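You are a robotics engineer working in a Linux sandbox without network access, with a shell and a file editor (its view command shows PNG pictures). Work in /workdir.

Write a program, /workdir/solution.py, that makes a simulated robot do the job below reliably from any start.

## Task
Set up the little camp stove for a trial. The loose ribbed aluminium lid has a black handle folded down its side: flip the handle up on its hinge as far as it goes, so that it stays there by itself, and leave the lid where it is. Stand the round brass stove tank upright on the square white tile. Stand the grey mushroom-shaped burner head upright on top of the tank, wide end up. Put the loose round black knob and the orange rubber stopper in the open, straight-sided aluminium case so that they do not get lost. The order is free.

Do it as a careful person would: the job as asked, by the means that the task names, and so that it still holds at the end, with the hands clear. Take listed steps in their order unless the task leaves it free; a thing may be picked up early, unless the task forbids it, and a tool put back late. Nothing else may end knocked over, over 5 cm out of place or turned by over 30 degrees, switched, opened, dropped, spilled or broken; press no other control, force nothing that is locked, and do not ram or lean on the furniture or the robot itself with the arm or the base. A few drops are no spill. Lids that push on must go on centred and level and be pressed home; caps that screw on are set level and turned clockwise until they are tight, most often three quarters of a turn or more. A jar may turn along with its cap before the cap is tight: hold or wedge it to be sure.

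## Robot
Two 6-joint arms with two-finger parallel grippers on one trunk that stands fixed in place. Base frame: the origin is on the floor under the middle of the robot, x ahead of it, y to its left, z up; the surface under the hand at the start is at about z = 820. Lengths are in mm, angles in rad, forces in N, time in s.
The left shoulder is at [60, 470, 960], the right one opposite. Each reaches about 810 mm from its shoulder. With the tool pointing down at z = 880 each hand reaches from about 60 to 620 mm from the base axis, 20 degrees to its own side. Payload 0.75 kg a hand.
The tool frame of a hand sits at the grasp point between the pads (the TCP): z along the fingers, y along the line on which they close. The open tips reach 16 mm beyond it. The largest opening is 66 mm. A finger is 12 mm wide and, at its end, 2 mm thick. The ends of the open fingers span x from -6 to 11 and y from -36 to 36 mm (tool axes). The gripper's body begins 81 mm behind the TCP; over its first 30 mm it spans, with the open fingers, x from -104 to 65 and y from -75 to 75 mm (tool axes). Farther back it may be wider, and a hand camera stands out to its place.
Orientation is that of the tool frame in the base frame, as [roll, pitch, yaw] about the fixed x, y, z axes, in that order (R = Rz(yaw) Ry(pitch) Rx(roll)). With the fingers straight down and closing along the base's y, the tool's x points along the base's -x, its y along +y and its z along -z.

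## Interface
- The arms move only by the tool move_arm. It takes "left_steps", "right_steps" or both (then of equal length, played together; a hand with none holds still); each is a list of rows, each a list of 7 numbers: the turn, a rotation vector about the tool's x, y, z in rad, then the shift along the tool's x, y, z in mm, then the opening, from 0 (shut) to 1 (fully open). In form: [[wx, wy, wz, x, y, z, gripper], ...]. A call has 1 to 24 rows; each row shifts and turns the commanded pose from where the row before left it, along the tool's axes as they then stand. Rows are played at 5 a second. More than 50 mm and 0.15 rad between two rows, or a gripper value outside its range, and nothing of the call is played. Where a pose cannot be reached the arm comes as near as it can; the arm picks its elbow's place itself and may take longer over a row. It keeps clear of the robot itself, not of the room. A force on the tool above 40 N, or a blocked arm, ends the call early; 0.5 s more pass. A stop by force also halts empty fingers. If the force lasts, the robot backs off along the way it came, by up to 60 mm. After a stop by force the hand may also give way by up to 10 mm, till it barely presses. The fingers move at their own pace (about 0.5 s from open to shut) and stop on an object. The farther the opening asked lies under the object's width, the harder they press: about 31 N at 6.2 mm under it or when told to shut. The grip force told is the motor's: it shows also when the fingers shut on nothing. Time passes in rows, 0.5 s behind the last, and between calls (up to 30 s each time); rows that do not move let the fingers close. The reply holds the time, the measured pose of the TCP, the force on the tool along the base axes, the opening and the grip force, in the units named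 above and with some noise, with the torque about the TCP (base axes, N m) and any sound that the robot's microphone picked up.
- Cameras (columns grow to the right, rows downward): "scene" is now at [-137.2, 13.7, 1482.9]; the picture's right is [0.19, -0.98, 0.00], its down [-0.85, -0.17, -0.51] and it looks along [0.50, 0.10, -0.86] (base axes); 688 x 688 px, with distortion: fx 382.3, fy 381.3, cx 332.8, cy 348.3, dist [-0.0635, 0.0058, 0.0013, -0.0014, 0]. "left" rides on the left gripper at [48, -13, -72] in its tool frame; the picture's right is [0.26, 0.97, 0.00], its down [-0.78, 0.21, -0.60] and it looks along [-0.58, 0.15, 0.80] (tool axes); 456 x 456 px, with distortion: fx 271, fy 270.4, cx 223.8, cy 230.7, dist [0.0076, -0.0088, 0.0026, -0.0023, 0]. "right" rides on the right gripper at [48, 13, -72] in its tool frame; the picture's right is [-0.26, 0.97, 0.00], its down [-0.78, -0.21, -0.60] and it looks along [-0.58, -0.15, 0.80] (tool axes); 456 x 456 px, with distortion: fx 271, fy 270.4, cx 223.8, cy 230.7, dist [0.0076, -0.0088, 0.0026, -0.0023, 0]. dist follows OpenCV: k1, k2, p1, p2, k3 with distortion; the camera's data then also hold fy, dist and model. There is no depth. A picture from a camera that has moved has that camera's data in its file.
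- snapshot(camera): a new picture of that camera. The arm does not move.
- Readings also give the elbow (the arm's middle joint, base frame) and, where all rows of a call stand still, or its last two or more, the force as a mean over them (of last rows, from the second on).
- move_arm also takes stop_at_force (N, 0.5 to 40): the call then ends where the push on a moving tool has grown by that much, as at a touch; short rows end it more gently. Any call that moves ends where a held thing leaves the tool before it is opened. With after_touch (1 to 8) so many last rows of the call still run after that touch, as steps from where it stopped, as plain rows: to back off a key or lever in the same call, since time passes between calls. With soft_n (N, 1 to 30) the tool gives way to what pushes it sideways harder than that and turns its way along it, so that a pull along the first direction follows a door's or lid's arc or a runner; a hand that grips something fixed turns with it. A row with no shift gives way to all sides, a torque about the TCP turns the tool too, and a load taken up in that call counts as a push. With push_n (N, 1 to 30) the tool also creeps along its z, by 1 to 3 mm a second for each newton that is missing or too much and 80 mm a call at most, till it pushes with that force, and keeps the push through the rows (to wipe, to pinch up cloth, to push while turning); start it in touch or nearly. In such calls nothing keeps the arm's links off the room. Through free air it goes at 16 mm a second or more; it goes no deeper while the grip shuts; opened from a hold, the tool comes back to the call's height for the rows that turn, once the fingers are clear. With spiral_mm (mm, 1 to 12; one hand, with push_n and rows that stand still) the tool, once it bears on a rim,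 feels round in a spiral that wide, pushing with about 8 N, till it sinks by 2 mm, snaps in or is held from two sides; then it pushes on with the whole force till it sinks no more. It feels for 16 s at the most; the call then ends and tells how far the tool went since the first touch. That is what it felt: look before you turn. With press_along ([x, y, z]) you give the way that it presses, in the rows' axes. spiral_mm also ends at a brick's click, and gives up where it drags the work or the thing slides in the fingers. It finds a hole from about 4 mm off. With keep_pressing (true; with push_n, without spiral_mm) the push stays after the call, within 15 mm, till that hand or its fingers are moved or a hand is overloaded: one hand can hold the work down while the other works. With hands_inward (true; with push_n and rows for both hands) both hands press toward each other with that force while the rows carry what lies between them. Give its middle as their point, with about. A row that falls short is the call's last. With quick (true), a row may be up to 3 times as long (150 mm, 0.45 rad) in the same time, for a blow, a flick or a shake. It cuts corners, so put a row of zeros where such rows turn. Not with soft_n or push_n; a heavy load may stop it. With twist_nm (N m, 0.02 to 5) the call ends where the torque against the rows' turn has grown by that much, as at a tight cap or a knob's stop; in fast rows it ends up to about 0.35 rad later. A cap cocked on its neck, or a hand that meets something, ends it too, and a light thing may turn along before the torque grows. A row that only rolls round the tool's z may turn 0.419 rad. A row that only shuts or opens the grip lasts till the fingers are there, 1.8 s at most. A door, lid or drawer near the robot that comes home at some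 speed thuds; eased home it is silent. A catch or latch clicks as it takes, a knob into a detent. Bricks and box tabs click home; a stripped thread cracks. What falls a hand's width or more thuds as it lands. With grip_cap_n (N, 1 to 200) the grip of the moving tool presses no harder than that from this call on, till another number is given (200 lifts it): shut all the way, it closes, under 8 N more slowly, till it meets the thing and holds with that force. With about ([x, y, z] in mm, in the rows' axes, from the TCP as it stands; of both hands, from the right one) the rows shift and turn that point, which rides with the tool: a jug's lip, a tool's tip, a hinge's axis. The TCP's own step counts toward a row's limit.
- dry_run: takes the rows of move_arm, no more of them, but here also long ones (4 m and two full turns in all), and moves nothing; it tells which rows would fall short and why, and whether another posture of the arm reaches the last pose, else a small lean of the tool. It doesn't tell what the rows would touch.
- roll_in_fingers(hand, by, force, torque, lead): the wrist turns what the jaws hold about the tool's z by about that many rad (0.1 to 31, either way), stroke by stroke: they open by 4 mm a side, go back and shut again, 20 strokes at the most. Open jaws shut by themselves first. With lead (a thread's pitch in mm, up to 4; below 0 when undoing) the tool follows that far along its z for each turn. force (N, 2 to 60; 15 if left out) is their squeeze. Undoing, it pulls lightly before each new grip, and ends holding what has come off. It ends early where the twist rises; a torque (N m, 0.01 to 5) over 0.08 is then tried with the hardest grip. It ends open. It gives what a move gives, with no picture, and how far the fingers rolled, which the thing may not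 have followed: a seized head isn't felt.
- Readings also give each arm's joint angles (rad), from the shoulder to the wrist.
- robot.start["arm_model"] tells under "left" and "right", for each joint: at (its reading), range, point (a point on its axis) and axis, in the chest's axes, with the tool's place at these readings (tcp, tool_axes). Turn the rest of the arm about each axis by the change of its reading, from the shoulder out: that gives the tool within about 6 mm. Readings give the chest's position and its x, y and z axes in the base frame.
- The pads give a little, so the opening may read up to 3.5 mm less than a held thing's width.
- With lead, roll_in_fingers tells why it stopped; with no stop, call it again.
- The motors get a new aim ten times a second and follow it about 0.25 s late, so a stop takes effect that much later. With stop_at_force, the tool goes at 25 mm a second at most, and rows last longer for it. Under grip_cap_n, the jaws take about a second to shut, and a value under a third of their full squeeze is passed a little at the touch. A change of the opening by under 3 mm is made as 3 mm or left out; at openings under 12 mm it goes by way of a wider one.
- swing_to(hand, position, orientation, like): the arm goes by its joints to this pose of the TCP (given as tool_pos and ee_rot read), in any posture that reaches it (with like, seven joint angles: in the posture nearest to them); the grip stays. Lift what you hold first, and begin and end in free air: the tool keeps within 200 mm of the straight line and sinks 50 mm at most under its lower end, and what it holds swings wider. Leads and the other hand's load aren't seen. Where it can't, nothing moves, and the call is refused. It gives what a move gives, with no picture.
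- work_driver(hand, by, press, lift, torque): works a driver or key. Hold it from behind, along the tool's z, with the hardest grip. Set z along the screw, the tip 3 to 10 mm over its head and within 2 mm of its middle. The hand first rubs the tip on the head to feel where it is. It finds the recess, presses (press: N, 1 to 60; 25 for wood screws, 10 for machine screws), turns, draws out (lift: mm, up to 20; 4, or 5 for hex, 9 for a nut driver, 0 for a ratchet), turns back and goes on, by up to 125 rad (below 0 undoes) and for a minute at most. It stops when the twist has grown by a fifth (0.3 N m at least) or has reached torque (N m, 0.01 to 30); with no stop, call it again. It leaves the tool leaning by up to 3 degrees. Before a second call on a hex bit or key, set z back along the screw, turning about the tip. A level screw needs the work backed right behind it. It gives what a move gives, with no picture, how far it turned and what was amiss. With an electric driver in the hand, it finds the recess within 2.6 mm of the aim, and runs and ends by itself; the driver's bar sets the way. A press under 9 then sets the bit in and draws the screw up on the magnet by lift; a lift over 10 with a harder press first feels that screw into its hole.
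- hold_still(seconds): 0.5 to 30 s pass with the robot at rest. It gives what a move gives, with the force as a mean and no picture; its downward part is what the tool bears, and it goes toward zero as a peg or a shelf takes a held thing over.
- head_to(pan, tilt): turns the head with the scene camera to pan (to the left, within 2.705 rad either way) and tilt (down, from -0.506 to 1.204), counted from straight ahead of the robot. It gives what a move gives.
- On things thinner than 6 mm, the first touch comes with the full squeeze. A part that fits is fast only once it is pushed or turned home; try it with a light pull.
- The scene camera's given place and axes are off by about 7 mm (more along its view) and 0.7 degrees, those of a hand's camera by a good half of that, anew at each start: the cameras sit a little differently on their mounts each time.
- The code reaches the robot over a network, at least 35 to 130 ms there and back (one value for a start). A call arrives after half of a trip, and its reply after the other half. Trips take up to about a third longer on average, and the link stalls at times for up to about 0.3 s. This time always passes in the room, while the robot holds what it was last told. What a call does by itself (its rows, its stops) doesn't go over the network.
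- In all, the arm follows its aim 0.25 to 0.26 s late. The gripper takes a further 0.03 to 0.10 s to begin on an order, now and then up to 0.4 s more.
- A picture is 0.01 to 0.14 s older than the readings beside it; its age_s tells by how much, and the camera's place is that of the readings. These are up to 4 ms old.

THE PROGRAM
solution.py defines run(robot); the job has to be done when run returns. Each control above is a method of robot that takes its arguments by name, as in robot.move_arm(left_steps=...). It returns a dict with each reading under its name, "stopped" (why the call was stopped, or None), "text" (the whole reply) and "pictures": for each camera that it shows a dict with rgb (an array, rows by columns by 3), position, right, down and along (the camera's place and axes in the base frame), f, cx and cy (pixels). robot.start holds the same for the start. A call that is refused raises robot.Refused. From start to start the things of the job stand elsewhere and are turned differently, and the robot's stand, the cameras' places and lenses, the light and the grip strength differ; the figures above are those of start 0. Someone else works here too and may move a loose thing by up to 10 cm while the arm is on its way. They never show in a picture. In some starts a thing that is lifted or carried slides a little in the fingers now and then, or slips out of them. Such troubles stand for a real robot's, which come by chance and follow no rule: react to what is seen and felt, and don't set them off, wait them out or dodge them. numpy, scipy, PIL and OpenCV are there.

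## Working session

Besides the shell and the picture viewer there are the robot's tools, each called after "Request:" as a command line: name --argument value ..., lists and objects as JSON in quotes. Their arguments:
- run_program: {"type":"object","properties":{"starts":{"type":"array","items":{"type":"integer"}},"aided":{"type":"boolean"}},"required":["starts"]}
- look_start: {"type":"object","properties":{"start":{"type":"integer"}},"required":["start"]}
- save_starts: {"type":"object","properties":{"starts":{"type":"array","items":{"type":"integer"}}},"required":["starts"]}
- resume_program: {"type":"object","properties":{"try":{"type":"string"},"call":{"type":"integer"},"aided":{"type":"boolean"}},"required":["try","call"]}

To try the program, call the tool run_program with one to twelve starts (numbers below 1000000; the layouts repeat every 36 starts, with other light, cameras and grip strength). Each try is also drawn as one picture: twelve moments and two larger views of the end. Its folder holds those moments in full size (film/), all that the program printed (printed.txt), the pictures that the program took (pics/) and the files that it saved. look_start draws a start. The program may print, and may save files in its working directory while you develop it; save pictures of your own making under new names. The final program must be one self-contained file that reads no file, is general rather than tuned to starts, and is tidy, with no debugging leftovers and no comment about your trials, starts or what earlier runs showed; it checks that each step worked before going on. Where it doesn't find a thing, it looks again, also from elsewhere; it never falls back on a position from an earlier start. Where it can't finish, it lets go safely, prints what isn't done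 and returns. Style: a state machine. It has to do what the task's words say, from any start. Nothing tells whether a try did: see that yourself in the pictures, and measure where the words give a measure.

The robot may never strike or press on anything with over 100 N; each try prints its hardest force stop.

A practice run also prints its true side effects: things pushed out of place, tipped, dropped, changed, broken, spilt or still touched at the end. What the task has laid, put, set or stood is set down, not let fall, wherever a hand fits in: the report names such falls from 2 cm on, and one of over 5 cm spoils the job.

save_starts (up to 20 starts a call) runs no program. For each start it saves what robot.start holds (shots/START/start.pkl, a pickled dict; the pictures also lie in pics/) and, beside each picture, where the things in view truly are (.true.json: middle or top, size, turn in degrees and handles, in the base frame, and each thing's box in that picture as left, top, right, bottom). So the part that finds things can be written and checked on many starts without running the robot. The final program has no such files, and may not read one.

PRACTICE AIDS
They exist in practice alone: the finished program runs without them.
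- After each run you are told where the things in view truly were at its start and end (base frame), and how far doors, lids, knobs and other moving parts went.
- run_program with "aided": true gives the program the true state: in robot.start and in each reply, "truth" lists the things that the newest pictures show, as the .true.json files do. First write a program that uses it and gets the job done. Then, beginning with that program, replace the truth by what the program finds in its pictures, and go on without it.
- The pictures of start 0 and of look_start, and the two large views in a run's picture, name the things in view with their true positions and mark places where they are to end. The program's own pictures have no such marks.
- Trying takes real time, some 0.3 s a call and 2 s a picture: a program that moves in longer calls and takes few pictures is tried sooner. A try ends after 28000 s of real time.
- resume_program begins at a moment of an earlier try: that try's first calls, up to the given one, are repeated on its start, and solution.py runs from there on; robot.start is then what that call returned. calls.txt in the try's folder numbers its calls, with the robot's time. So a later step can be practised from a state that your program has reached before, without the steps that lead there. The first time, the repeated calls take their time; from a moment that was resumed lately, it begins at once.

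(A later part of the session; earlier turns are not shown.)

```bash
cd /workdir && cat src/a_shapes.py
```

```text
"""Set up the camp stove: tank on the tile, burner head on the tank, knob and stopper in the
case, and the lid's handle flipped over to its stop.

Things are found by fitting their outlines to the pictures. One Kalman filter holds their places
together with the errors of the arms' joints and of the scene camera, so every look tells both
where the things are and where the fingers truly are. A state machine (Job) does the work.
Lengths are in mm, angles in rad.
"""
from collections import Counter, namedtuple
from functools import cached_property

import cv2
import numpy as np
from scipy.spatial.transform import Rotation

TABLE = 820.0
UP = np.array([0.0, 0.0, 1.0])
DOWN = np.diag([-1.0, 1.0, -1.0])


# ---------------------------------------------------------------- geometry

def turn(vector):
    return Rotation.from_rotvec(vector).as_matrix()


def turn_of(matrix):
    return Rotation.from_matrix(matrix).as_rotvec()


def squared_up(matrix):
    u, _, vt = np.linalg.svd(matrix)
    return u @ vt


def norm(v):
    return np.linalg.norm(v, axis=-1)


def unit(v):
    return v / (norm(v)[..., None] + 1e-9)


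def wrapped(angle):
    return (angle + np.pi) % (2 * np.pi) - np.pi


def bearing(v):
    return np.arctan2(v[..., 1], v[..., 0])


def grid(*axes):
    return np.stack(np.meshgrid(*axes, indexing="ij"), -1).reshape(-1, len(axes))


class Pose:
    """A place p with axes R (as columns)."""

    def __init__(self, p, R=np.eye(3)):
        self.p, self.R = np.array(p, float), R

    def __matmul__(self, other):
        return Pose(self.out(other.p), self.R @ other.R)

    def out(self, points):
        return points @ self.R.T + self.p

    def into(self, points):
        return (points - self.p) @ self.R

    def inverse(self):
        return Pose(-self.p @ self.R, self.R.T)

    def shifted(self, by):
        return Pose(self.p + by, self.R)

    def nudged(self, six):
        """Shifted by six[:3] and turned about its own place by six[3:]."""
        return Pose(self.p + six[:3], turn(six[3:]) @ self.R)


def nudge_rows(points, gains, pivot):
    """How measures with these gains at these points change as a pose at the pivot is nudged."""
    return np.c_[gains, np.cross(points - pivot, gains)]


def hand_axes(yaw, lean=0.0, side=0.0):
    """Fingers down, leaning along the yaw's direction and to its side; takes arrays as well."""
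    yaw, lean, side = np.broadcast_arrays(yaw, lean, side)
    return turn(yaw[..., None] * UP) @ turn(np.stack([side, -lean, 0 * yaw], -1)) @ DOWN


def hand_yaw(axes):
    m = axes @ DOWN
    return np.arctan2(m[..., 1, 0] - m[..., 0, 1], m[..., 0, 0] + m[..., 1, 1])


def hand_angles(axes):
    """The inverse of hand_axes."""
    yaw = hand_yaw(axes)
    side, back, _ = turn_of(turn(-yaw * UP) @ axes @ DOWN)
    return np.array([yaw, -back, side])


def carried(points, places, axes):
    """The points of a body at each of many poses."""
    return points @ axes.swapaxes(-1, -2) + places[..., None, :]


def over(value, limit):
    return np.maximum(value - limit, 0)


def minimise(cost, low, high, count=300, rounds=10):
    """An evolutionary search in a box; cost takes many samples at once. Returns (cost, sample)."""
    random = np.random.default_rng(0)
    low, high = np.array(low, float), np.array(high, float)
    samples = random.uniform(low, high, (4 * count, len(low)))
    costs = np.concatenate([cost(part) for part in np.split(samples, 4)])
    for jitter in 0.05 * 0.7 ** np.arange(rounds):
        best = np.argsort(costs)[:count // 10]
        a, b, c = samples[random.choice(best, (3, count))]
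        fresh = a + random.uniform(0, 0.8, (count, 1)) * (b - c)
        fresh = np.clip(fresh + jitter * (high - low) * random.normal(size=a.shape), low, high)
        samples, costs = np.r_[samples[best], fresh], np.r_[costs[best], cost(fresh)]
    return costs.min(), samples[costs.argmin()]


# ---------------------------------------------------------------- shapes

class Turned:
    """A round body, given by its profile of (radius, height) points and by how far the real one
    strays from that. The origin is its middle."""

    def __init__(self, profile, rough=0.2):
        profile, self.rough = np.array(profile, float), rough
        self.radius, self.height = profile.max(0)
        self.profile = profile - [0, self.height / 2]
        self.steps = np.diff(self.profile, axis=0)
        slopes = np.unwrap(np.arctan2(-self.steps[:, 0], self.steps[:, 1]))
        bends = np.append(np.diff(slopes), 0.0)
        samples, self.creases = [], []
        for start, step, slope, bend in zip(self.profile, self.steps, slopes, bends):
            for t in np.linspace(0, 1, 2 + int(norm(step) / 1.5)):
                samples.append([*(start + t * step), slope, t < 1 or bend > -0.3])
            if abs(bend) > 0.6:
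                self.creases.append((*(start + step), slope, slope + bend))
        self.samples = np.array(samples)
        self.normals = np.c_[np.cos(slopes), np.sin(slopes)]
        self.around = np.linspace(0, 2 * np.pi, int(np.clip(3 * self.radius, 48, 120)) + 1)
        sides = self.samples[abs(np.cos(self.samples[:, 2])) > 0.2][:, :2]
        picks = sides[np.linspace(0, len(sides) - 1, 40).astype(int)] * [0.7, 0.9]
        spiral = 2.4 * np.arange(len(picks))
        self.core = np.c_[picks[:, 0] * np.cos(spiral), picks[:, 0] * np.sin(spiral), picks[:, 1]]

    def contour(self, eye):
        """Points of the silhouette and the creases as seen from the eye, with their normals."""
        angle = self.around
        towards = eye[0] * np.cos(angle) + eye[1] * np.sin(angle)
        r, z, slope, convex = self.samples.T
        facing = (np.cos(slope)[:, None] * (towards - r[:, None])
                  + (np.sin(slope) * (eye[2] - z))[:, None])
        i, j = np.nonzero((facing[:-1] * facing[1:] < 0) & (convex[:-1, None] > 0))
        t = facing[i, j] / (facing[i, j] - facing[i + 1, j])
        between = self.samples[i, :3] + t[:, None] * (self.samples[i + 1, :3] - self.samples[i, :3])
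        rings = [np.c_[between, angle[j], towards[j]]]
        for ring_r, ring_z, before, after in self.creases:
            seen = np.ones(len(angle), bool)
            for side in (before, after):
                seen &= np.cos(side) * (towards - ring_r) + np.sin(side) * (eye[2] - ring_z) > 0
            ring = np.tile([ring_r, ring_z, (before + after) / 2], (seen.sum(), 1))
            rings.append(np.c_[ring, angle[seen], towards[seen]])
        rings = np.concatenate(rings)
        grazing = np.arctan2(rings[:, 0] - rings[:, 4], eye[2] - rings[:, 1])
        rings[:, 2] = grazing + np.pi * (np.cos(grazing - rings[:, 2]) < 0)
        i, j = np.nonzero(facing[:, :-1] * facing[:, 1:] < 0)
        t = facing[i, j] / (facing[i, j] - facing[i, j + 1])
        flanks = np.c_[self.samples[i, :3], angle[j] + t * angle[1]]
        r, z, slope, angle = np.concatenate([rings[:, :4], flanks]).T
        radial = np.c_[np.cos(angle), np.sin(angle)]
        return np.c_[radial * r[:, None], z], np.c_[radial * np.cos(slope)[:, None], np.sin(slope)]

    def off_profile(self, r, z):
        """Distances to each piece of the profile; r and z end in an axis for the pieces."""
        dr, dz = r - self.profile[:-1, 0], z - self.profile[:-1, 1]
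        sr, sz = self.steps.T
        t = np.clip((dr * sr + dz * sz) / (sr * sr + sz * sz), 0, 1)
        return np.hypot(dr - t * sr, dz - t * sz)

    def hides(self, points, eye):
        """Whether the body lies between each point and the eye."""
        p, ray = points[:, None], unit(eye - points)[:, None]
        a, b = self.normals.T
        level = (self.normals * self.profile[:-1]).sum(1) - b * p[..., 2]
        rise = b * ray[..., 2]
        qa = a * a * (ray[..., :2] ** 2).sum(-1) - rise ** 2
        qb = a * a * (ray[..., :2] * p[..., :2]).sum(-1) + level * rise
        qc = a * a * (p[..., :2] ** 2).sum(-1) - level ** 2
        root = np.sqrt(np.maximum(qb * qb - qa * qc, 0))
        hidden = np.zeros(len(points), bool)
        for sign in (-1, 1):
            t = (sign * root - qb) / np.where(abs(qa) < 1e-9, 1e-9, qa)
            hit = p + t[..., None] * ray
            on = self.off_profile(norm(hit[..., :2]), hit[..., 2]) < 0.01
            hidden |= (on & (t > 1.5) & (t < norm(eye - points)[:, None])).any(1)
        return hidden

    def middle_height(self, tilt):
        """How high the middle is when the body rests with its axis tilted so far."""
        return (self.profile @ [abs(np.sin(tilt)), -np.cos(tilt)]).max(0)

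    @cached_property
    def skin(self):
        """Points round the wide parts of the body."""
        r, z = self.profile[self.profile[:, 0] > 0.6 * self.radius].T
        angle = np.arange(16)[:, None] * np.pi / 8
        return np.stack([r * np.cos(angle), r * np.sin(angle), z + 0 * angle], -1).reshape(-1, 3)


class Lid(Turned):
    """The lid with its strap handle, which is hinged at the rim on the +x side and whose hooked
    end lies over the top while it is folded."""
    HINGE = np.array([57.4, 0.0, 4.0])
    HOOK = np.array([-16.4, 0.0, 54.5])  # the middle of the hooked end, from the hinge
    HALF_WIDTH, HALF_THICKNESS = 6.0, 1.1
    STOP = np.pi / 2

    def __init__(self, profile):
        super().__init__(profile)
        self.opened = 0.0
        bend = np.linspace(0, np.pi / 2, 7)
        x = np.r_[np.full(14, 58.3), 47.3 + 11 * np.cos(bend), np.linspace(44.5, 34.5, 5)]
        z = np.r_[np.linspace(7, 45, 14), 48.3 + 11 * np.sin(bend), np.full(5, 59.3)]
        spine = np.c_[x, 0 * x, z] - self.HINGE
        along, across = unit(np.gradient(spine, axis=0)), np.array([0.0, 1.0, 0.0])
        tip = spine[-1] + np.linspace(-4, 4, 8)[:, None] * across
        self.strap = np.r_[spine + self.HALF_WIDTH * across, spine - self.HALF_WIDTH * across, tip]
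        self.outwards = np.repeat([across, -across, along[-1]], [len(spine), len(spine), len(tip)], 0)
        self.tangents = np.r_[along, along, np.tile(across, (len(tip), 1))]

    def hinge(self, opened):
        """The strap's frame in the lid's."""
        return Pose(self.HINGE - UP * self.height / 2, turn([0, opened, 0]))


class Tile:
    """A square slab. The origin is its middle."""
    rough = 0.2

    def __init__(self, side, height):
        self.half, self.height, self.radius = side / 2, height, side / np.sqrt(2)
        spread = np.linspace(-0.8, 0.8, 6) * self.half
        self.core = grid(spread, spread, [height / 2])

    def contour(self, eye):
        edge = grid([self.half], np.linspace(-0.94, 0.94, 24) * self.half, [self.height / 2])
        sides = turn(np.outer(np.arange(4) * np.pi / 2, UP))
        points = np.concatenate([edge @ side.T for side in sides])
        return points, unit(np.cross(np.repeat(sides[:, :, 1], len(edge), 0), eye - points))

    def hides(self, points, eye):
        return np.zeros(len(points), bool)

    def middle_height(self, tilt):
        return self.height / 2


Hold = namedtuple("Hold", "height depth width")
Seat = namedtuple("Seat", "radius height")


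class Thing:
    """A thing of the job. It rests at a pose, or is held at a pose (grip) in a hand's frame.
    colour: ranges of brightness, redness and yellowness, as log ratios to the bench.
    hold:   at which height of it the pads bear, how far behind their tips, and its width there.
    seat:   where other things can rest on it or in it.
    yaws, toppled: the turns that look different, and the tilts at which it may lie."""

    def __init__(self, name, shape, colour, hold=None, seat=None, yaws=(0.0,), toppled=()):
        self.name, self.shape, self.colour = name, shape, np.array(colour)
        self.hold, self.seat, self.yaws, self.toppled = hold, seat, yaws, toppled
        self.pose = self.holder = self.grip = None
        self.missing, self.dropped = True, False

    @property
    def tilt(self):
        return np.arccos(np.clip(self.pose.R[2, 2], -1, 1))

    @property
    def upright(self):
        return self.tilt < 0.3

    @property
    def fallen(self):
        """Whether it has to be stood up again; in the case a thing may lie as it likes."""
        return not self.upright and GOALS.get(self.name) != "case"

    @property
    def lying(self):
        return abs(self.pose.R[2, 2]) < 0.7

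    @property
    def base(self):
        return self.pose.p[2] - self.shape.middle_height(self.tilt)

    @property
    def top(self):
        return self.pose.p[2] + self.shape.middle_height(np.pi - self.tilt)

    @property
    def floor(self):
        return self.base + self.seat.height

    def resting(self, xy, floor, yaw=0.0, tilt=0.0):
        place = [xy[0], xy[1], floor + self.shape.middle_height(tilt)]
        return Pose(place, turn(UP * yaw) @ turn([0, tilt, 0]))

    def settled(self, floor):
        """How it comes to rest on a floor when it is let go as it is now."""
        tilt = min((0.0, *self.toppled), key=lambda tilt: abs(tilt - self.tilt))
        return self.resting(self.pose.p, floor, bearing(self.pose.R[:, 2]), tilt)

    def apart(self, other):
        return norm(self.pose.p[:2] - other.pose.p[:2])

    def distance(self, points):
        """Signed distance of each point from the cylinder round the thing."""
        local = self.pose.into(points)
        out = np.hypot(local[..., 0], local[..., 1]) - self.shape.radius
        up = abs(local[..., 2]) - self.shape.height / 2
        return np.where((out > 0) & (up > 0), np.hypot(out, up), np.maximum(out, up))

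    def rests_on(self, other):
        return bool(other is not self and other.seat and self.apart(other) < other.seat.radius
                    and abs(self.base - other.floor) < 2)

    def inside(self, other):
        return self.apart(other) < other.seat.radius and self.top < other.top


BORE = 47.5  # the radius within which the fingers move freely in the case
GOALS = {"tank": "tile", "knob": "case", "stopper": "case", "head": "tank"}


def make_things():
    """The things of the job by name, those that are easiest to tell first."""
    tank = Turned([(0, 0), (29.2, 0), (30.9, 1.5), (30.9, 39), (30.1, 42), (28.6, 44.6),
                   (26.1, 46.9), (18, 51.5), (7, 55.8), (7, 66), (0, 66)])
    head = Turned([(0, 0), (19.8, 0), (19.8, 4), (7.1, 7.2), (7.1, 36), (23.8, 36), (23.9, 46),
                   (16, 48.3), (8, 49.6), (0, 50)])
    knob = Turned([(0, 0), (18.3, 0), (18.4, 8), (17.7, 12), (17.4, 15), (4.5, 18), (0, 18)], 0.7)
    stopper = Turned([(0, 0), (13.4, 0), (11, 25.7), (0, 25.7)])
    case = Turned([(0, 0), (52.2, 0), (52.4, 75), (51.2, 75), (51.2, 1.5), (0, 1.5)])
    lid = Lid([(0, 0), (55.6, 0), (55.6, 3), (54.3, 4), (54.1, 44), (53.9, 48.6), (51.8, 52.8),
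               (47.8, 55.3), (43, 56), (0, 56.6)])
    things = [
        Thing("tile", Tile(90, 6), [(0.7, 2), (-0.2, 0.08), (-0.2, 0.08)],
              seat=Seat(45, 6), yaws=np.arange(18) * np.pi / 36),
        Thing("tank", tank, [(-2, 2), (0.08, 0.32), (0.35, 1.2)],
              hold=Hold(27, 6, 61.8), seat=Seat(7, 66), toppled=(1.571,)),
        Thing("lid", lid, [(-0.3, 1.1), (-0.12, -0.03), (-0.1, -0.01)], seat=Seat(45, 56.3)),
        Thing("case", case, [(-0.5, 0.9), (-0.12, -0.03), (-0.1, -0.01)], seat=Seat(40, 4)),
        Thing("stopper", stopper, [(-2, 2), (0.38, 0.9), (0.15, 0.6)],
              hold=Hold(15, 4, 24.6), toppled=(1.664, np.pi)),
        Thing("knob", knob, [(-1.6, -0.35), (-0.09, 0.0), (-0.22, -0.07)],
              hold=Hold(12.5, 3, 36.4), seat=Seat(10, 18), toppled=(1.571, np.pi)),
        Thing("head", head, [(-0.9, 0.9), (-0.03, 0.04), (0.045, 0.16)],
              hold=Hold(38, 12, 47.7), toppled=(1.46, np.pi)),
    ]
    return {thing.name: thing for thing in things}
```

```bash
cd /workdir && cat src/b_picture.py src/c_arm.py
```

```text
# ---------------------------------------------------------------- pictures

Edges = namedtuple("Edges", "points gains offsets weights matched")


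class Picture:
    """An undistorted picture with its camera's pose; masked pixels show the robot itself."""

    def __init__(self, data):
        self.focal = np.array([data["f"], data.get("fy", data["f"])], float)
        self.centre = np.array([data["cx"], data["cy"]], float)
        lens = np.r_[np.c_[np.diag(self.focal), self.centre], [UP]]
        self.rgb = cv2.undistort(data["rgb"], lens, np.array(data.get("dist", [0.0] * 5), float))
        axes = np.stack([data["right"], data["down"], data["along"]], 1)
        self.told = self.pose = Pose(data["position"], squared_up(axes))
        self.tones = cv2.GaussianBlur(16 * np.sqrt(self.rgb.astype(np.float32) + 4), (0, 0), 0.7)
        self.size = np.array(self.rgb.shape[1::-1])
        self.mask = np.ones(self.rgb.shape[:2], np.uint8)
        self.mask[5:-5, 5:-5] = 0

    def pixels(self, local):
        """Pixels of points in the camera's frame; those behind it land outside the picture."""
        depth = local[..., 2:]
        return np.where(depth > 5, local[..., :2] / np.maximum(depth, 5) * self.focal + self.centre, -9)

    def project(self, points):
        return self.pixels(self.pose.into(points))

    def index(self, pixels):
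        cell = np.clip(pixels + 0.5, 0, self.size - 1).astype(int)
        return cell[..., 1], cell[..., 0]

    def shows(self, points):
        return self.mask[self.index(self.project(points))] == 0

    def mask_hull(self, local):
        corners = np.round(self.pixels(local[local[:, 2] > 5])).astype(np.int32)
        hull = cv2.convexHull(corners)
        cv2.fillConvexPoly(self.mask, hull, 1)
        cv2.polylines(self.mask, [hull], True, 1, 7)

    def mask_balls(self, points, radii):
        local = self.pose.into(points)
        for pixel, depth, radius in zip(self.pixels(local), local[:, 2], radii):
            if depth > 2 * radius:
                centre = tuple(int(v) for v in pixel)
                cv2.circle(self.mask, centre, int(radius * self.focal[0] / depth) + 2, 1, -1)

    def directions(self, normals):
        return unit((normals @ self.pose.R)[..., :2])

    def edges(self, points, normals, spread, rough=0.0):
        """Finds the picture's edge nearest to each contour point, along its normal. The gains
        tell how many pixels the point moves along that normal for a shift in space."""
        local, across = self.pose.into(points), self.directions(normals)
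        pixels, along = self.pixels(local), across[:, ::-1] * [-1, 1]
        slack = rough * self.focal[0] / max(np.median(local[:, 2]), 40)
        spread = np.hypot(spread, slack)
        reach = max(3.0, 2.5 * spread) + 0.5
        steps = np.arange(-reach, reach + 0.01, 0.5)
        profile = 0
        for side in (-1.5, 0, 1.5):
            at = (pixels + side * along)[:, None] + steps[:, None] * across[:, None]
            profile = profile + cv2.remap(self.tones, at.astype(np.float32), None, cv2.INTER_LINEAR,
                                          borderMode=cv2.BORDER_REPLICATE) / 3
        slope = norm(profile[:, 2:] - profile[:, :-2])
        before, here, after = slope[:, :-2], slope[:, 1:-1], slope[:, 2:]
        peak = (here >= before) & (here > after)
        offset = steps[2:-2] + peak * 0.25 * (before - after) / np.minimum(before - 2 * here + after, -1e-6)
        strength = peak * here ** 2 / (here ** 2 + 36)
        likely = strength ** 1.5 * np.exp(-0.5 * (offset / spread) ** 2)
        best = np.arange(len(points)), likely.argmax(1)
        weights = likely[best] ** 2 / (likely.sum(1) + 0.05) / (likely[best] + 0.1)
        gains = np.c_[across, -(across * local[:, :2]).sum(1) / local[:, 2]] * self.focal[0] / local[:, 2:]
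        matched = (abs(offset[best]) < np.hypot(1.3, 1.3 * slack)) & (strength[best] > 0.3)
        return Edges(points, gains @ self.pose.R.T, offset[best], 0.3 * weights / spread ** 2, matched)

    def darker_inside(self, points, normals, apart):
        """From -1 to 1, how clearly the picture is darker inside a contour than outside it."""
        pixels, across = self.project(points), apart * self.directions(normals)
        outside, inside = (cv2.remap(self.tones, (pixels + side).astype(np.float32), None, cv2.INTER_LINEAR,
                                     borderMode=cv2.BORDER_REPLICATE).mean(-1) for side in (across, -across))
        return (outside - inside) / (abs(outside - inside) + 12)

    @cached_property
    def edge_maps(self):
        """For eight directions, how clearly an edge runs across that direction at each pixel."""
        gx, gy = (cv2.Sobel(self.tones, cv2.CV_32F, *order) / 8 for order in ((1, 0), (0, 1)))
        xx, yy, xy = (gx * gx).sum(2), (gy * gy).sum(2), (gx * gy).sum(2)
        maps = [((xx - yy) * np.cos(twice) + 2 * xy * np.sin(twice)) / (xx + yy + 25)
                for twice in np.arange(8) * np.pi / 4]
        return np.array([cv2.GaussianBlur(m, (0, 0), 1.3) * (self.mask == 0) for m in maps])

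    def edge_score(self, pixels, normals):
        across = self.directions(normals)
        bins = np.round(np.arctan2(across[:, 1], across[:, 0]) * 8 / np.pi).astype(int) % 8
        return self.edge_maps[(bins, *self.index(pixels))].mean(-1)

    @cached_property
    def colours(self):
        """Brightness, redness and yellowness of each pixel, relative to the bench."""
        logs = np.log(cv2.GaussianBlur(self.rgb.astype(np.float32), (0, 0), 1.0) + 6)
        red, green, blue = np.moveaxis(logs, 2, 0)
        colours = np.dstack([green, red - green, green - blue])
        bench = grid(np.arange(240, 560, 5), np.arange(-400, 450, 5), [TABLE])
        seen = colours[self.index(self.project(bench[self.shows(bench)]))]
        return colours - np.median(seen if len(seen) > 50 else colours[self.mask == 0], 0)

    def likeness(self, thing):
        """How well each pixel has the thing's colour, from 0 to 1."""
        low, high = thing.colour.T.astype(np.float32)
        outside = np.maximum(np.maximum(low - self.colours, self.colours - high), 0)
        return np.exp(-((outside / np.float32([0.15, 0.025, 0.025])) ** 2).sum(2)) * (self.mask == 0)

    def outline(self, thing, pose, others=(), spacing=2.5):
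        """The visible contour of a thing at a pose: points, normals, and the share that shows."""
        eye = pose.into(self.pose.p)
        local, normals = thing.shape.contour(eye)
        keep = ~thing.shape.hides(local + 0.2 * normals, eye)
        points, normals = pose.out(local[keep]), normals[keep] @ pose.R.T
        shown = self.shows(points)
        for other in others:
            if other is not thing and shown.any():
                seen_from = other.pose.into(self.pose.p)
                shown[shown] = ~other.shape.hides(other.pose.into(points[shown]), seen_from)
        points, normals = points[shown], normals[shown]
        _, first = np.unique(np.floor(self.project(points) / spacing) @ [1, 4096], return_index=True)
        return points[first], normals[first], shown.mean() if len(shown) else 0.0

    def fit(self, thing, pose, spread):
        """Fits one thing's pose by its outline. Returns it, and the share that lies on edges."""
        support = [0.0]

        def measure(change, reach):
            points, normals, _ = self.outline(thing, pose.nudged(change))
            if len(points) > 8:
                edges = self.edges(points, normals, reach, thing.shape.rough)
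                support.append(edges.matched.mean())
                yield nudge_rows(points, edges.gains, pose.p), edges

        change, _ = refine(np.diag(spread) ** 2, measure, (5, 3, 2, 1.3, 1, 1))
        return pose.nudged(change), support[-1]

    def search(self, thing, places, floor, stances):
        """Good matches of a thing among places (x, y) and stances (yaw, tilt): (score, pose) each."""
        middles = np.c_[places, np.full(len(places), floor + thing.shape.height / 2)]
        shown = self.shows(middles)
        if not shown.any():
            return
        likeness, distance = self.likeness(thing), np.median(norm(middles[shown] - self.pose.p))
        nearby = cv2.blur(likeness, (max(3, int(thing.shape.radius * self.focal[0] / distance)),) * 2)
        places = places[shown & (nearby[self.index(self.project(middles))] > 0.2)]
        cells = np.floor(places / (0.2 * distance)) @ [1, 4096]
        for cell in np.unique(cells):
            group = places[cells == cell]
            shifts = np.c_[group - group.mean(0), np.zeros(len(group))][:, None]
            for yaw, tilt in stances:
                pose = thing.resting(group.mean(0), floor, yaw, tilt)
                eye = pose.into(self.pose.p)
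                points, normals = thing.shape.contour(eye)
                keep = np.flatnonzero(~thing.shape.hides(points + 0.2 * normals, eye))
                keep = keep[np.linspace(0, len(keep) - 1, 70).astype(int)]
                pixels = self.project(pose.out(points[keep]) + shifts)
                colour = likeness[self.index(self.project(pose.out(thing.shape.core) + shifts))].mean(1)
                scores = self.edge_score(pixels, normals[keep] @ pose.R.T) * (0.3 + 0.7 * colour)
                yield scores.max(), pose.shifted(shifts[scores.argmax(), 0])


def refine(cov, measure, spreads, start=None):
    """An iterated Kalman update from edges that are sought ever nearer to the outline.
    measure(change, spread) gives pairs of Jacobian rows and Edges. Returns change and cov."""
    prior = np.linalg.inv(cov)
    change = np.zeros(len(cov)) if start is None else start
    for spread in spreads:
        information, pull = prior.copy(), -prior @ change
        for rows, edges in measure(change, spread):
            information += rows.T @ (rows * edges.weights[:, None])
            pull += rows.T @ (edges.weights * edges.offsets)
        change = change + np.linalg.solve(information, pull)
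    return change, np.linalg.inv(information)


# ---------------------------------------------------------------- arms

class Trouble(Exception):
    """A step did not work; the job goes on from a fresh look."""


def lofted(step, across, *sections):
    """Points over the sides of a solid, from its sections (z, x0, x1, y0, y1) in falling z."""
    sections = np.array(sections, float)
    z = np.linspace(sections[0, 0], sections[-1, 0], 2 + int(np.ptp(sections[:, 0]) / step))
    x0, x1, y0, y1 = (np.interp(-z, -sections[:, 0], column) for column in sections.T[1:])
    square = grid(*[np.linspace(0, 1, across)] * 2)
    u, v = square[(abs(square - 0.5) > 0.49).any(1)].T[:, :, None]
    return np.stack([x0 + u * (x1 - x0), y0 + v * (y1 - y0), z + 0 * u], -1).reshape(-1, 3)


def paired(points, gap):
    """The points of one finger, measured from its pad, for both fingers."""
    one = points + [0, gap / 2, 0]
    return [one, one * [1, -1, 1]]


TIP = np.array([3.0, 0.0, 16.4])
WIDEST = 66.0
WEDGE = (16.4, -1.8, 7.9, 0, 2.3), (-35, -20.5, 18.3, 5, 24), (-57, -28.5, 18, 7, 25)
KNUCKLE = (-35, 0, 18.3, 5, 24), (-42, 0, 24, 6, 25), (-54, 0, 25, 7, 25), (-66, -20, 20, 7, 25)
FINGER = [np.r_[lofted(3.5, 2, *WEDGE), lofted(12, 3, *WEDGE)], lofted(4, 2, *KNUCKLE)]
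FINGER_EDGES = [np.linspace((8.4, 3.37, 13.84), (15.57, 18.48, -21.41), 24),
                np.linspace((-2.76, 0.18, 13.79), (-21.07, 5.25, -36.71), 24),
                np.linspace((5.95, -0.09, 16.38), (0.14, -0.09, 16.43), 6)]
PALM = np.r_[lofted(30, 9, (-81, -25, 25, -75, 75), (-111, -25, 25, -75, 75)),
             lofted(35, 4, (-100, -104, -58, -24, 24), (-135, -104, -58, -24, 24)),
             lofted(40, 3, (-115, -40, 40, -40, 40), (-235, -35, 35, -35, 35))]
CAMERA_BOX = lofted(25, 5, (-68, 43, 67, -12, 12), (-92, 43, 67, -12, 12))


class Arm:
    """An arm with its hand and camera. Its error is what the readings miss: six joint offsets, a
    shift of the base, and a last nudge of the hand that changes with posture and load."""
    REACH = 584.0  # from the shoulder to the wrist
    WRIST = 200.0  # from the wrist to the grasp point
    ROLL = 2.6

    def __init__(self, robot, side):
        self.robot, self.side = robot, side
        model, chest = robot.start["arm_model"][side], np.array(robot.start["chest position"])
        self.joints = [i for i, axis in enumerate(model["axis"]) if any(axis)]
        self.zero = np.array(model["at"])[self.joints]
        self.axes = unit(np.array(model["axis"])[self.joints])
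        self.points = np.array(model["point"])[self.joints] + chest
        self.tool = Pose(model["tcp"] + chest, squared_up(np.array(model["tool_axes"]).T))
        self.shoulder = self.points[1]
        self.error = np.zeros(15)
        self.trail = self.wound = np.zeros(6)  # the command's lead: for friction, and beyond that
        self.opening, self.held = WIDEST, None
        self.read(robot.start)
        self.q_seen = self.q
        told = Picture(robot.start["pictures"][side]).told
        self.mount = self.told_mount = self.chain(self.q)[0].inverse() @ told
        self.mount_cov = None

    def read(self, reply):
        axes = Rotation.from_euler("xyz", reply[f"{self.side}_ee_rot"]).as_matrix()
        angles = np.array(reply[f"{self.side}_joint angles"])[self.joints]
        self.q = self.solve(Pose(reply[f"{self.side}_tool_pos"], axes), angles, np.zeros(15))
        self.gap = reply[f"{self.side}_finger_gap"]

    def chain(self, q):
        """The tool's pose at joint angles q, how each joint nudges it, and the joints' places."""
        link, axes, points = Pose(np.zeros(3)), [], []
        for axis, point, R in zip(self.axes, self.points, turn(self.axes * (q - self.zero)[:, None])):
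            axes.append(link.R @ axis)
            points.append(link.out(point))
            link = link @ Pose(point - R @ point, R)
        tool = link @ self.tool
        return tool, np.c_[np.cross(axes, tool.p - points), axes].T, np.array(points)

    def hand_at(self, q, error):
        """The hand's true pose, and how each part of the error nudges it."""
        tool, jacobian, _ = self.chain(q + error[:6])
        return tool.shifted(error[6:9]).nudged(error[9:]), np.c_[jacobian, np.eye(6, 3), np.eye(6)]

    @property
    def hand(self):
        return self.hand_at(self.q, self.error)[0]

    def solve(self, goal, q, error):
        scale = np.repeat([1.0, self.WRIST], 3)
        for _ in range(30):
            hand, jacobian = self.hand_at(q, error)
            miss = scale * np.r_[goal.p - hand.p, turn_of(goal.R @ hand.R.T)]
            if norm(miss) < 0.02:
                break
            rows = scale[:, None] * jacobian[:, :6]
            step = np.linalg.solve(rows.T @ rows + 10 * np.eye(6), rows.T @ miss)
            q = q + step * min(1, 0.4 / abs(step).max())
        return q

    def stretch(self, places, axes):
        return norm(places - self.WRIST * axes[..., 2] - self.shoulder)

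    def radial(self, places):
        return bearing(places - self.shoulder)

    def reachable(self, pose):
        """The pose, drawn level towards the shoulder as far as the reach demands."""
        wrist = pose.p - self.WRIST * pose.R[:, 2] - self.shoulder
        level = np.sqrt(max(self.REACH ** 2 - wrist[2] ** 2, 0))
        return pose.shifted(-unit(wrist * [1, 1, 0]) * over(norm(wrist[:2]), level))

    def cloud(self, gap):
        """Points over the hand, in its own frame."""
        camera = CAMERA_BOX + [0, self.told_mount.p[1], 0]
        return np.concatenate([*paired(np.concatenate(FINGER), gap), PALM, camera])

    def balls(self):
        """Balls that cover the arm and the hand: middles and radii."""
        shoulder, elbow, wrist = self.chain(self.q + self.error[:6])[2][[1, 2, 4]]
        links = np.r_[np.linspace(shoulder, elbow, 12), np.linspace(elbow, wrist, 12)]
        hand = self.hand.out(self.cloud(self.gap)[::3])
        sizes = np.where(self.hand.into(hand)[:, 2] < -60, 20, 6)
        return np.r_[links, hand], np.r_[np.full(len(links), 45), sizes]

    # ---- motion

    def line(self, start, goal, pace):
        """Poses along a straight way, eased at both ends, at most pace mm apart."""
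        ends = np.array([np.r_[pose.p, hand_angles(pose.R)] for pose in (start, goal)])
        ends[:, 3] = wrapped(ends[:, 3] - self.radial(ends[:, :3]))
        span = ends[1] - ends[0]
        turning = norm(span[3:]) + abs(np.diff(self.radial(ends[:, :3]))[0])
        count = int(1.5 * max(norm(span[:3]) / pace, turning / 0.11)) + 1
        t = np.linspace(0, 1, count + 1)[1:, None]
        way = ends[0] + t * t * (3 - 2 * t) * span
        axes = hand_axes(way[:, 3] + self.radial(way[:, :3]), way[:, 4], way[:, 5])
        return [self.reachable(Pose(place, R)) for place, R in zip(way[:, :3], axes)]

    def play(self, steps, **options):
        rows = [[float(v) for v in (*turn_of(step.R), *step.p, self.opening / WIDEST)] for step in steps]
        for first in range(0, len(rows), 24):
            reply = self.robot.move_arm(**{f"{self.side}_steps": rows[first:first + 24]}, **options)
            self.read(reply)
            if reply["stopped"]:
                self.trail = self.wound = np.zeros(6)
                raise Trouble(f"the {self.side} arm stopped: {reply['stopped']}")
            if self.held and not self.grips(self.held):
                raise Trouble(f"the {self.held.name} has slipped from the fingers")

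    def grips(self, thing):
        return thing.hold.width - 7 < self.gap < thing.hold.width + 3

    def friction(self, pose):
        """How far each joint trails its command; the shoulder does so more the farther it reaches."""
        out = norm((pose.p - self.WRIST * pose.R[:, 2] - self.shoulder)[:2])
        return np.array([1.5, 3 + out / 30, 5, 1.8, 2.5, 1.3]) / 1000

    def follow(self, path, **options):
        """Takes the true hand along a path; each joint's command leads by what it trails."""
        before, q, trail = self.q, self.q, self.trail
        commands = [self.chain(q + trail)[0]]
        for pose in path:
            step, most = self.solve(pose, q, self.error) - q, self.friction(pose)
            q, trail = q + step, np.clip(trail + step * most / 0.0012, -most, most)
            commands.append(self.chain(q + trail)[0])
        self.play([a.inverse() @ b for a, b in zip(commands, commands[1:] + commands[-1:])], **options)
        lead = q + trail - self.q
        moving = (self.q - before) * np.sign(lead) > 0.001
        self.trail = np.where(moving, np.sign(lead) * most, np.clip(lead, -most, most))
        self.wound = (self.wound + lead - self.trail) * np.exp(-(norm(self.q - before) / 0.1) ** 2)

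    def go(self, goal, pace=30, within=4.0, tries=3):
        """Goes straight to a pose and corrects what friction leaves. Returns the last miss."""
        goal = self.reachable(goal)
        for _ in range(tries):
            self.follow(self.line(self.hand, goal, pace))
            miss = norm(goal.p - self.hand.p)
            if miss < within:
                break
        return miss

    def ease(self):
        """Takes the command back to where the joints are, so that the motors stop straining."""
        step = self.chain(self.q + self.trail + self.wound)[0].inverse() @ self.chain(self.q)[0]
        self.trail = self.wound = np.zeros(6)
        self.play([step])

    def open_to(self, opening):
        self.opening = min(opening, WIDEST)
        self.play([Pose(np.zeros(3))] * 3)

    # ---- what the hand's camera shows of the hand itself

    def finger_edges(self, eye):
        points, normals = [], []
        for line in FINGER_EDGES:
            for edge, inside in zip(paired(line, self.gap), paired(np.array([-5, 8, -30]), self.gap)):
                normal = unit(np.cross(edge[-1] - edge[0], eye - edge))
                points.append(edge)
                normals.append(normal * np.sign(((edge - inside) * normal).sum(1))[:, None])
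        return np.concatenate(points), np.concatenate(normals)

    def find_mount(self, picture):
        """Fits the camera's place on the hand to the edges of the empty fingers."""
        picture.pose = self.mount
        points, normals = self.finger_edges(self.mount.p)
        if self.mount_cov is None:
            shifts = grid(*[np.linspace(-15, 15, 27)] * 3)
            scores = sum(picture.darker_inside(points - shifts[:, None], normals, apart) for apart in (1.5, 3))
            self.mount = self.mount.shifted(shifts[(scores.mean(1) - 0.0002 * norm(shifts) ** 2).argmax()])
            self.mount_cov = np.diag([2.5] * 3 + [0.004] * 3) ** 2

        def measure(change, spread):
            picture.pose = self.mount.nudged(change)
            edges = picture.edges(points, normals, spread)
            return [(-nudge_rows(points, edges.gains, picture.pose.p), edges)]

        change, self.mount_cov = refine(self.mount_cov, measure, (2.5, 1.5, 1, 1))
        self.mount = self.mount.nudged(change)

    def mask_fingers(self, picture):
        for part in FINGER:
            for finger in paired(part, self.gap):
                picture.mask_hull(self.mount.into(finger))

    def find_grip(self, picture):
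        """Fits the held thing's pose in the hand; seeks it wider if it has slid. Tells success."""
        thing, picture.pose = self.held, self.mount
        grip, support = picture.fit(thing, thing.grip, [2, 1, 2, 0.02, 0.06, 0.02])
        if support < 0.6:
            points, normals, _ = picture.outline(thing, thing.grip)

            def cost(slides):
                axes = turn(slides[:, 3:] * [0, 1, 0])
                moved = carried(points - thing.grip.p, thing.grip.p + slides[:, :3], axes)
                return -picture.edge_score(picture.project(moved), normals)

            slide = minimise(cost, [-15, -1, -6, -0.5], [15, 1, 22, 0.5])[1]
            slid = thing.grip.nudged(np.r_[slide[:3], 0, slide[3], 0])
            grip, support = max((grip, support), picture.fit(thing, slid, [4, 1, 4, 0.03, 0.15, 0.03]),
                                key=lambda fit: fit[1])
        if support > 0.45:
            thing.grip = grip
        return support > 0.45
```

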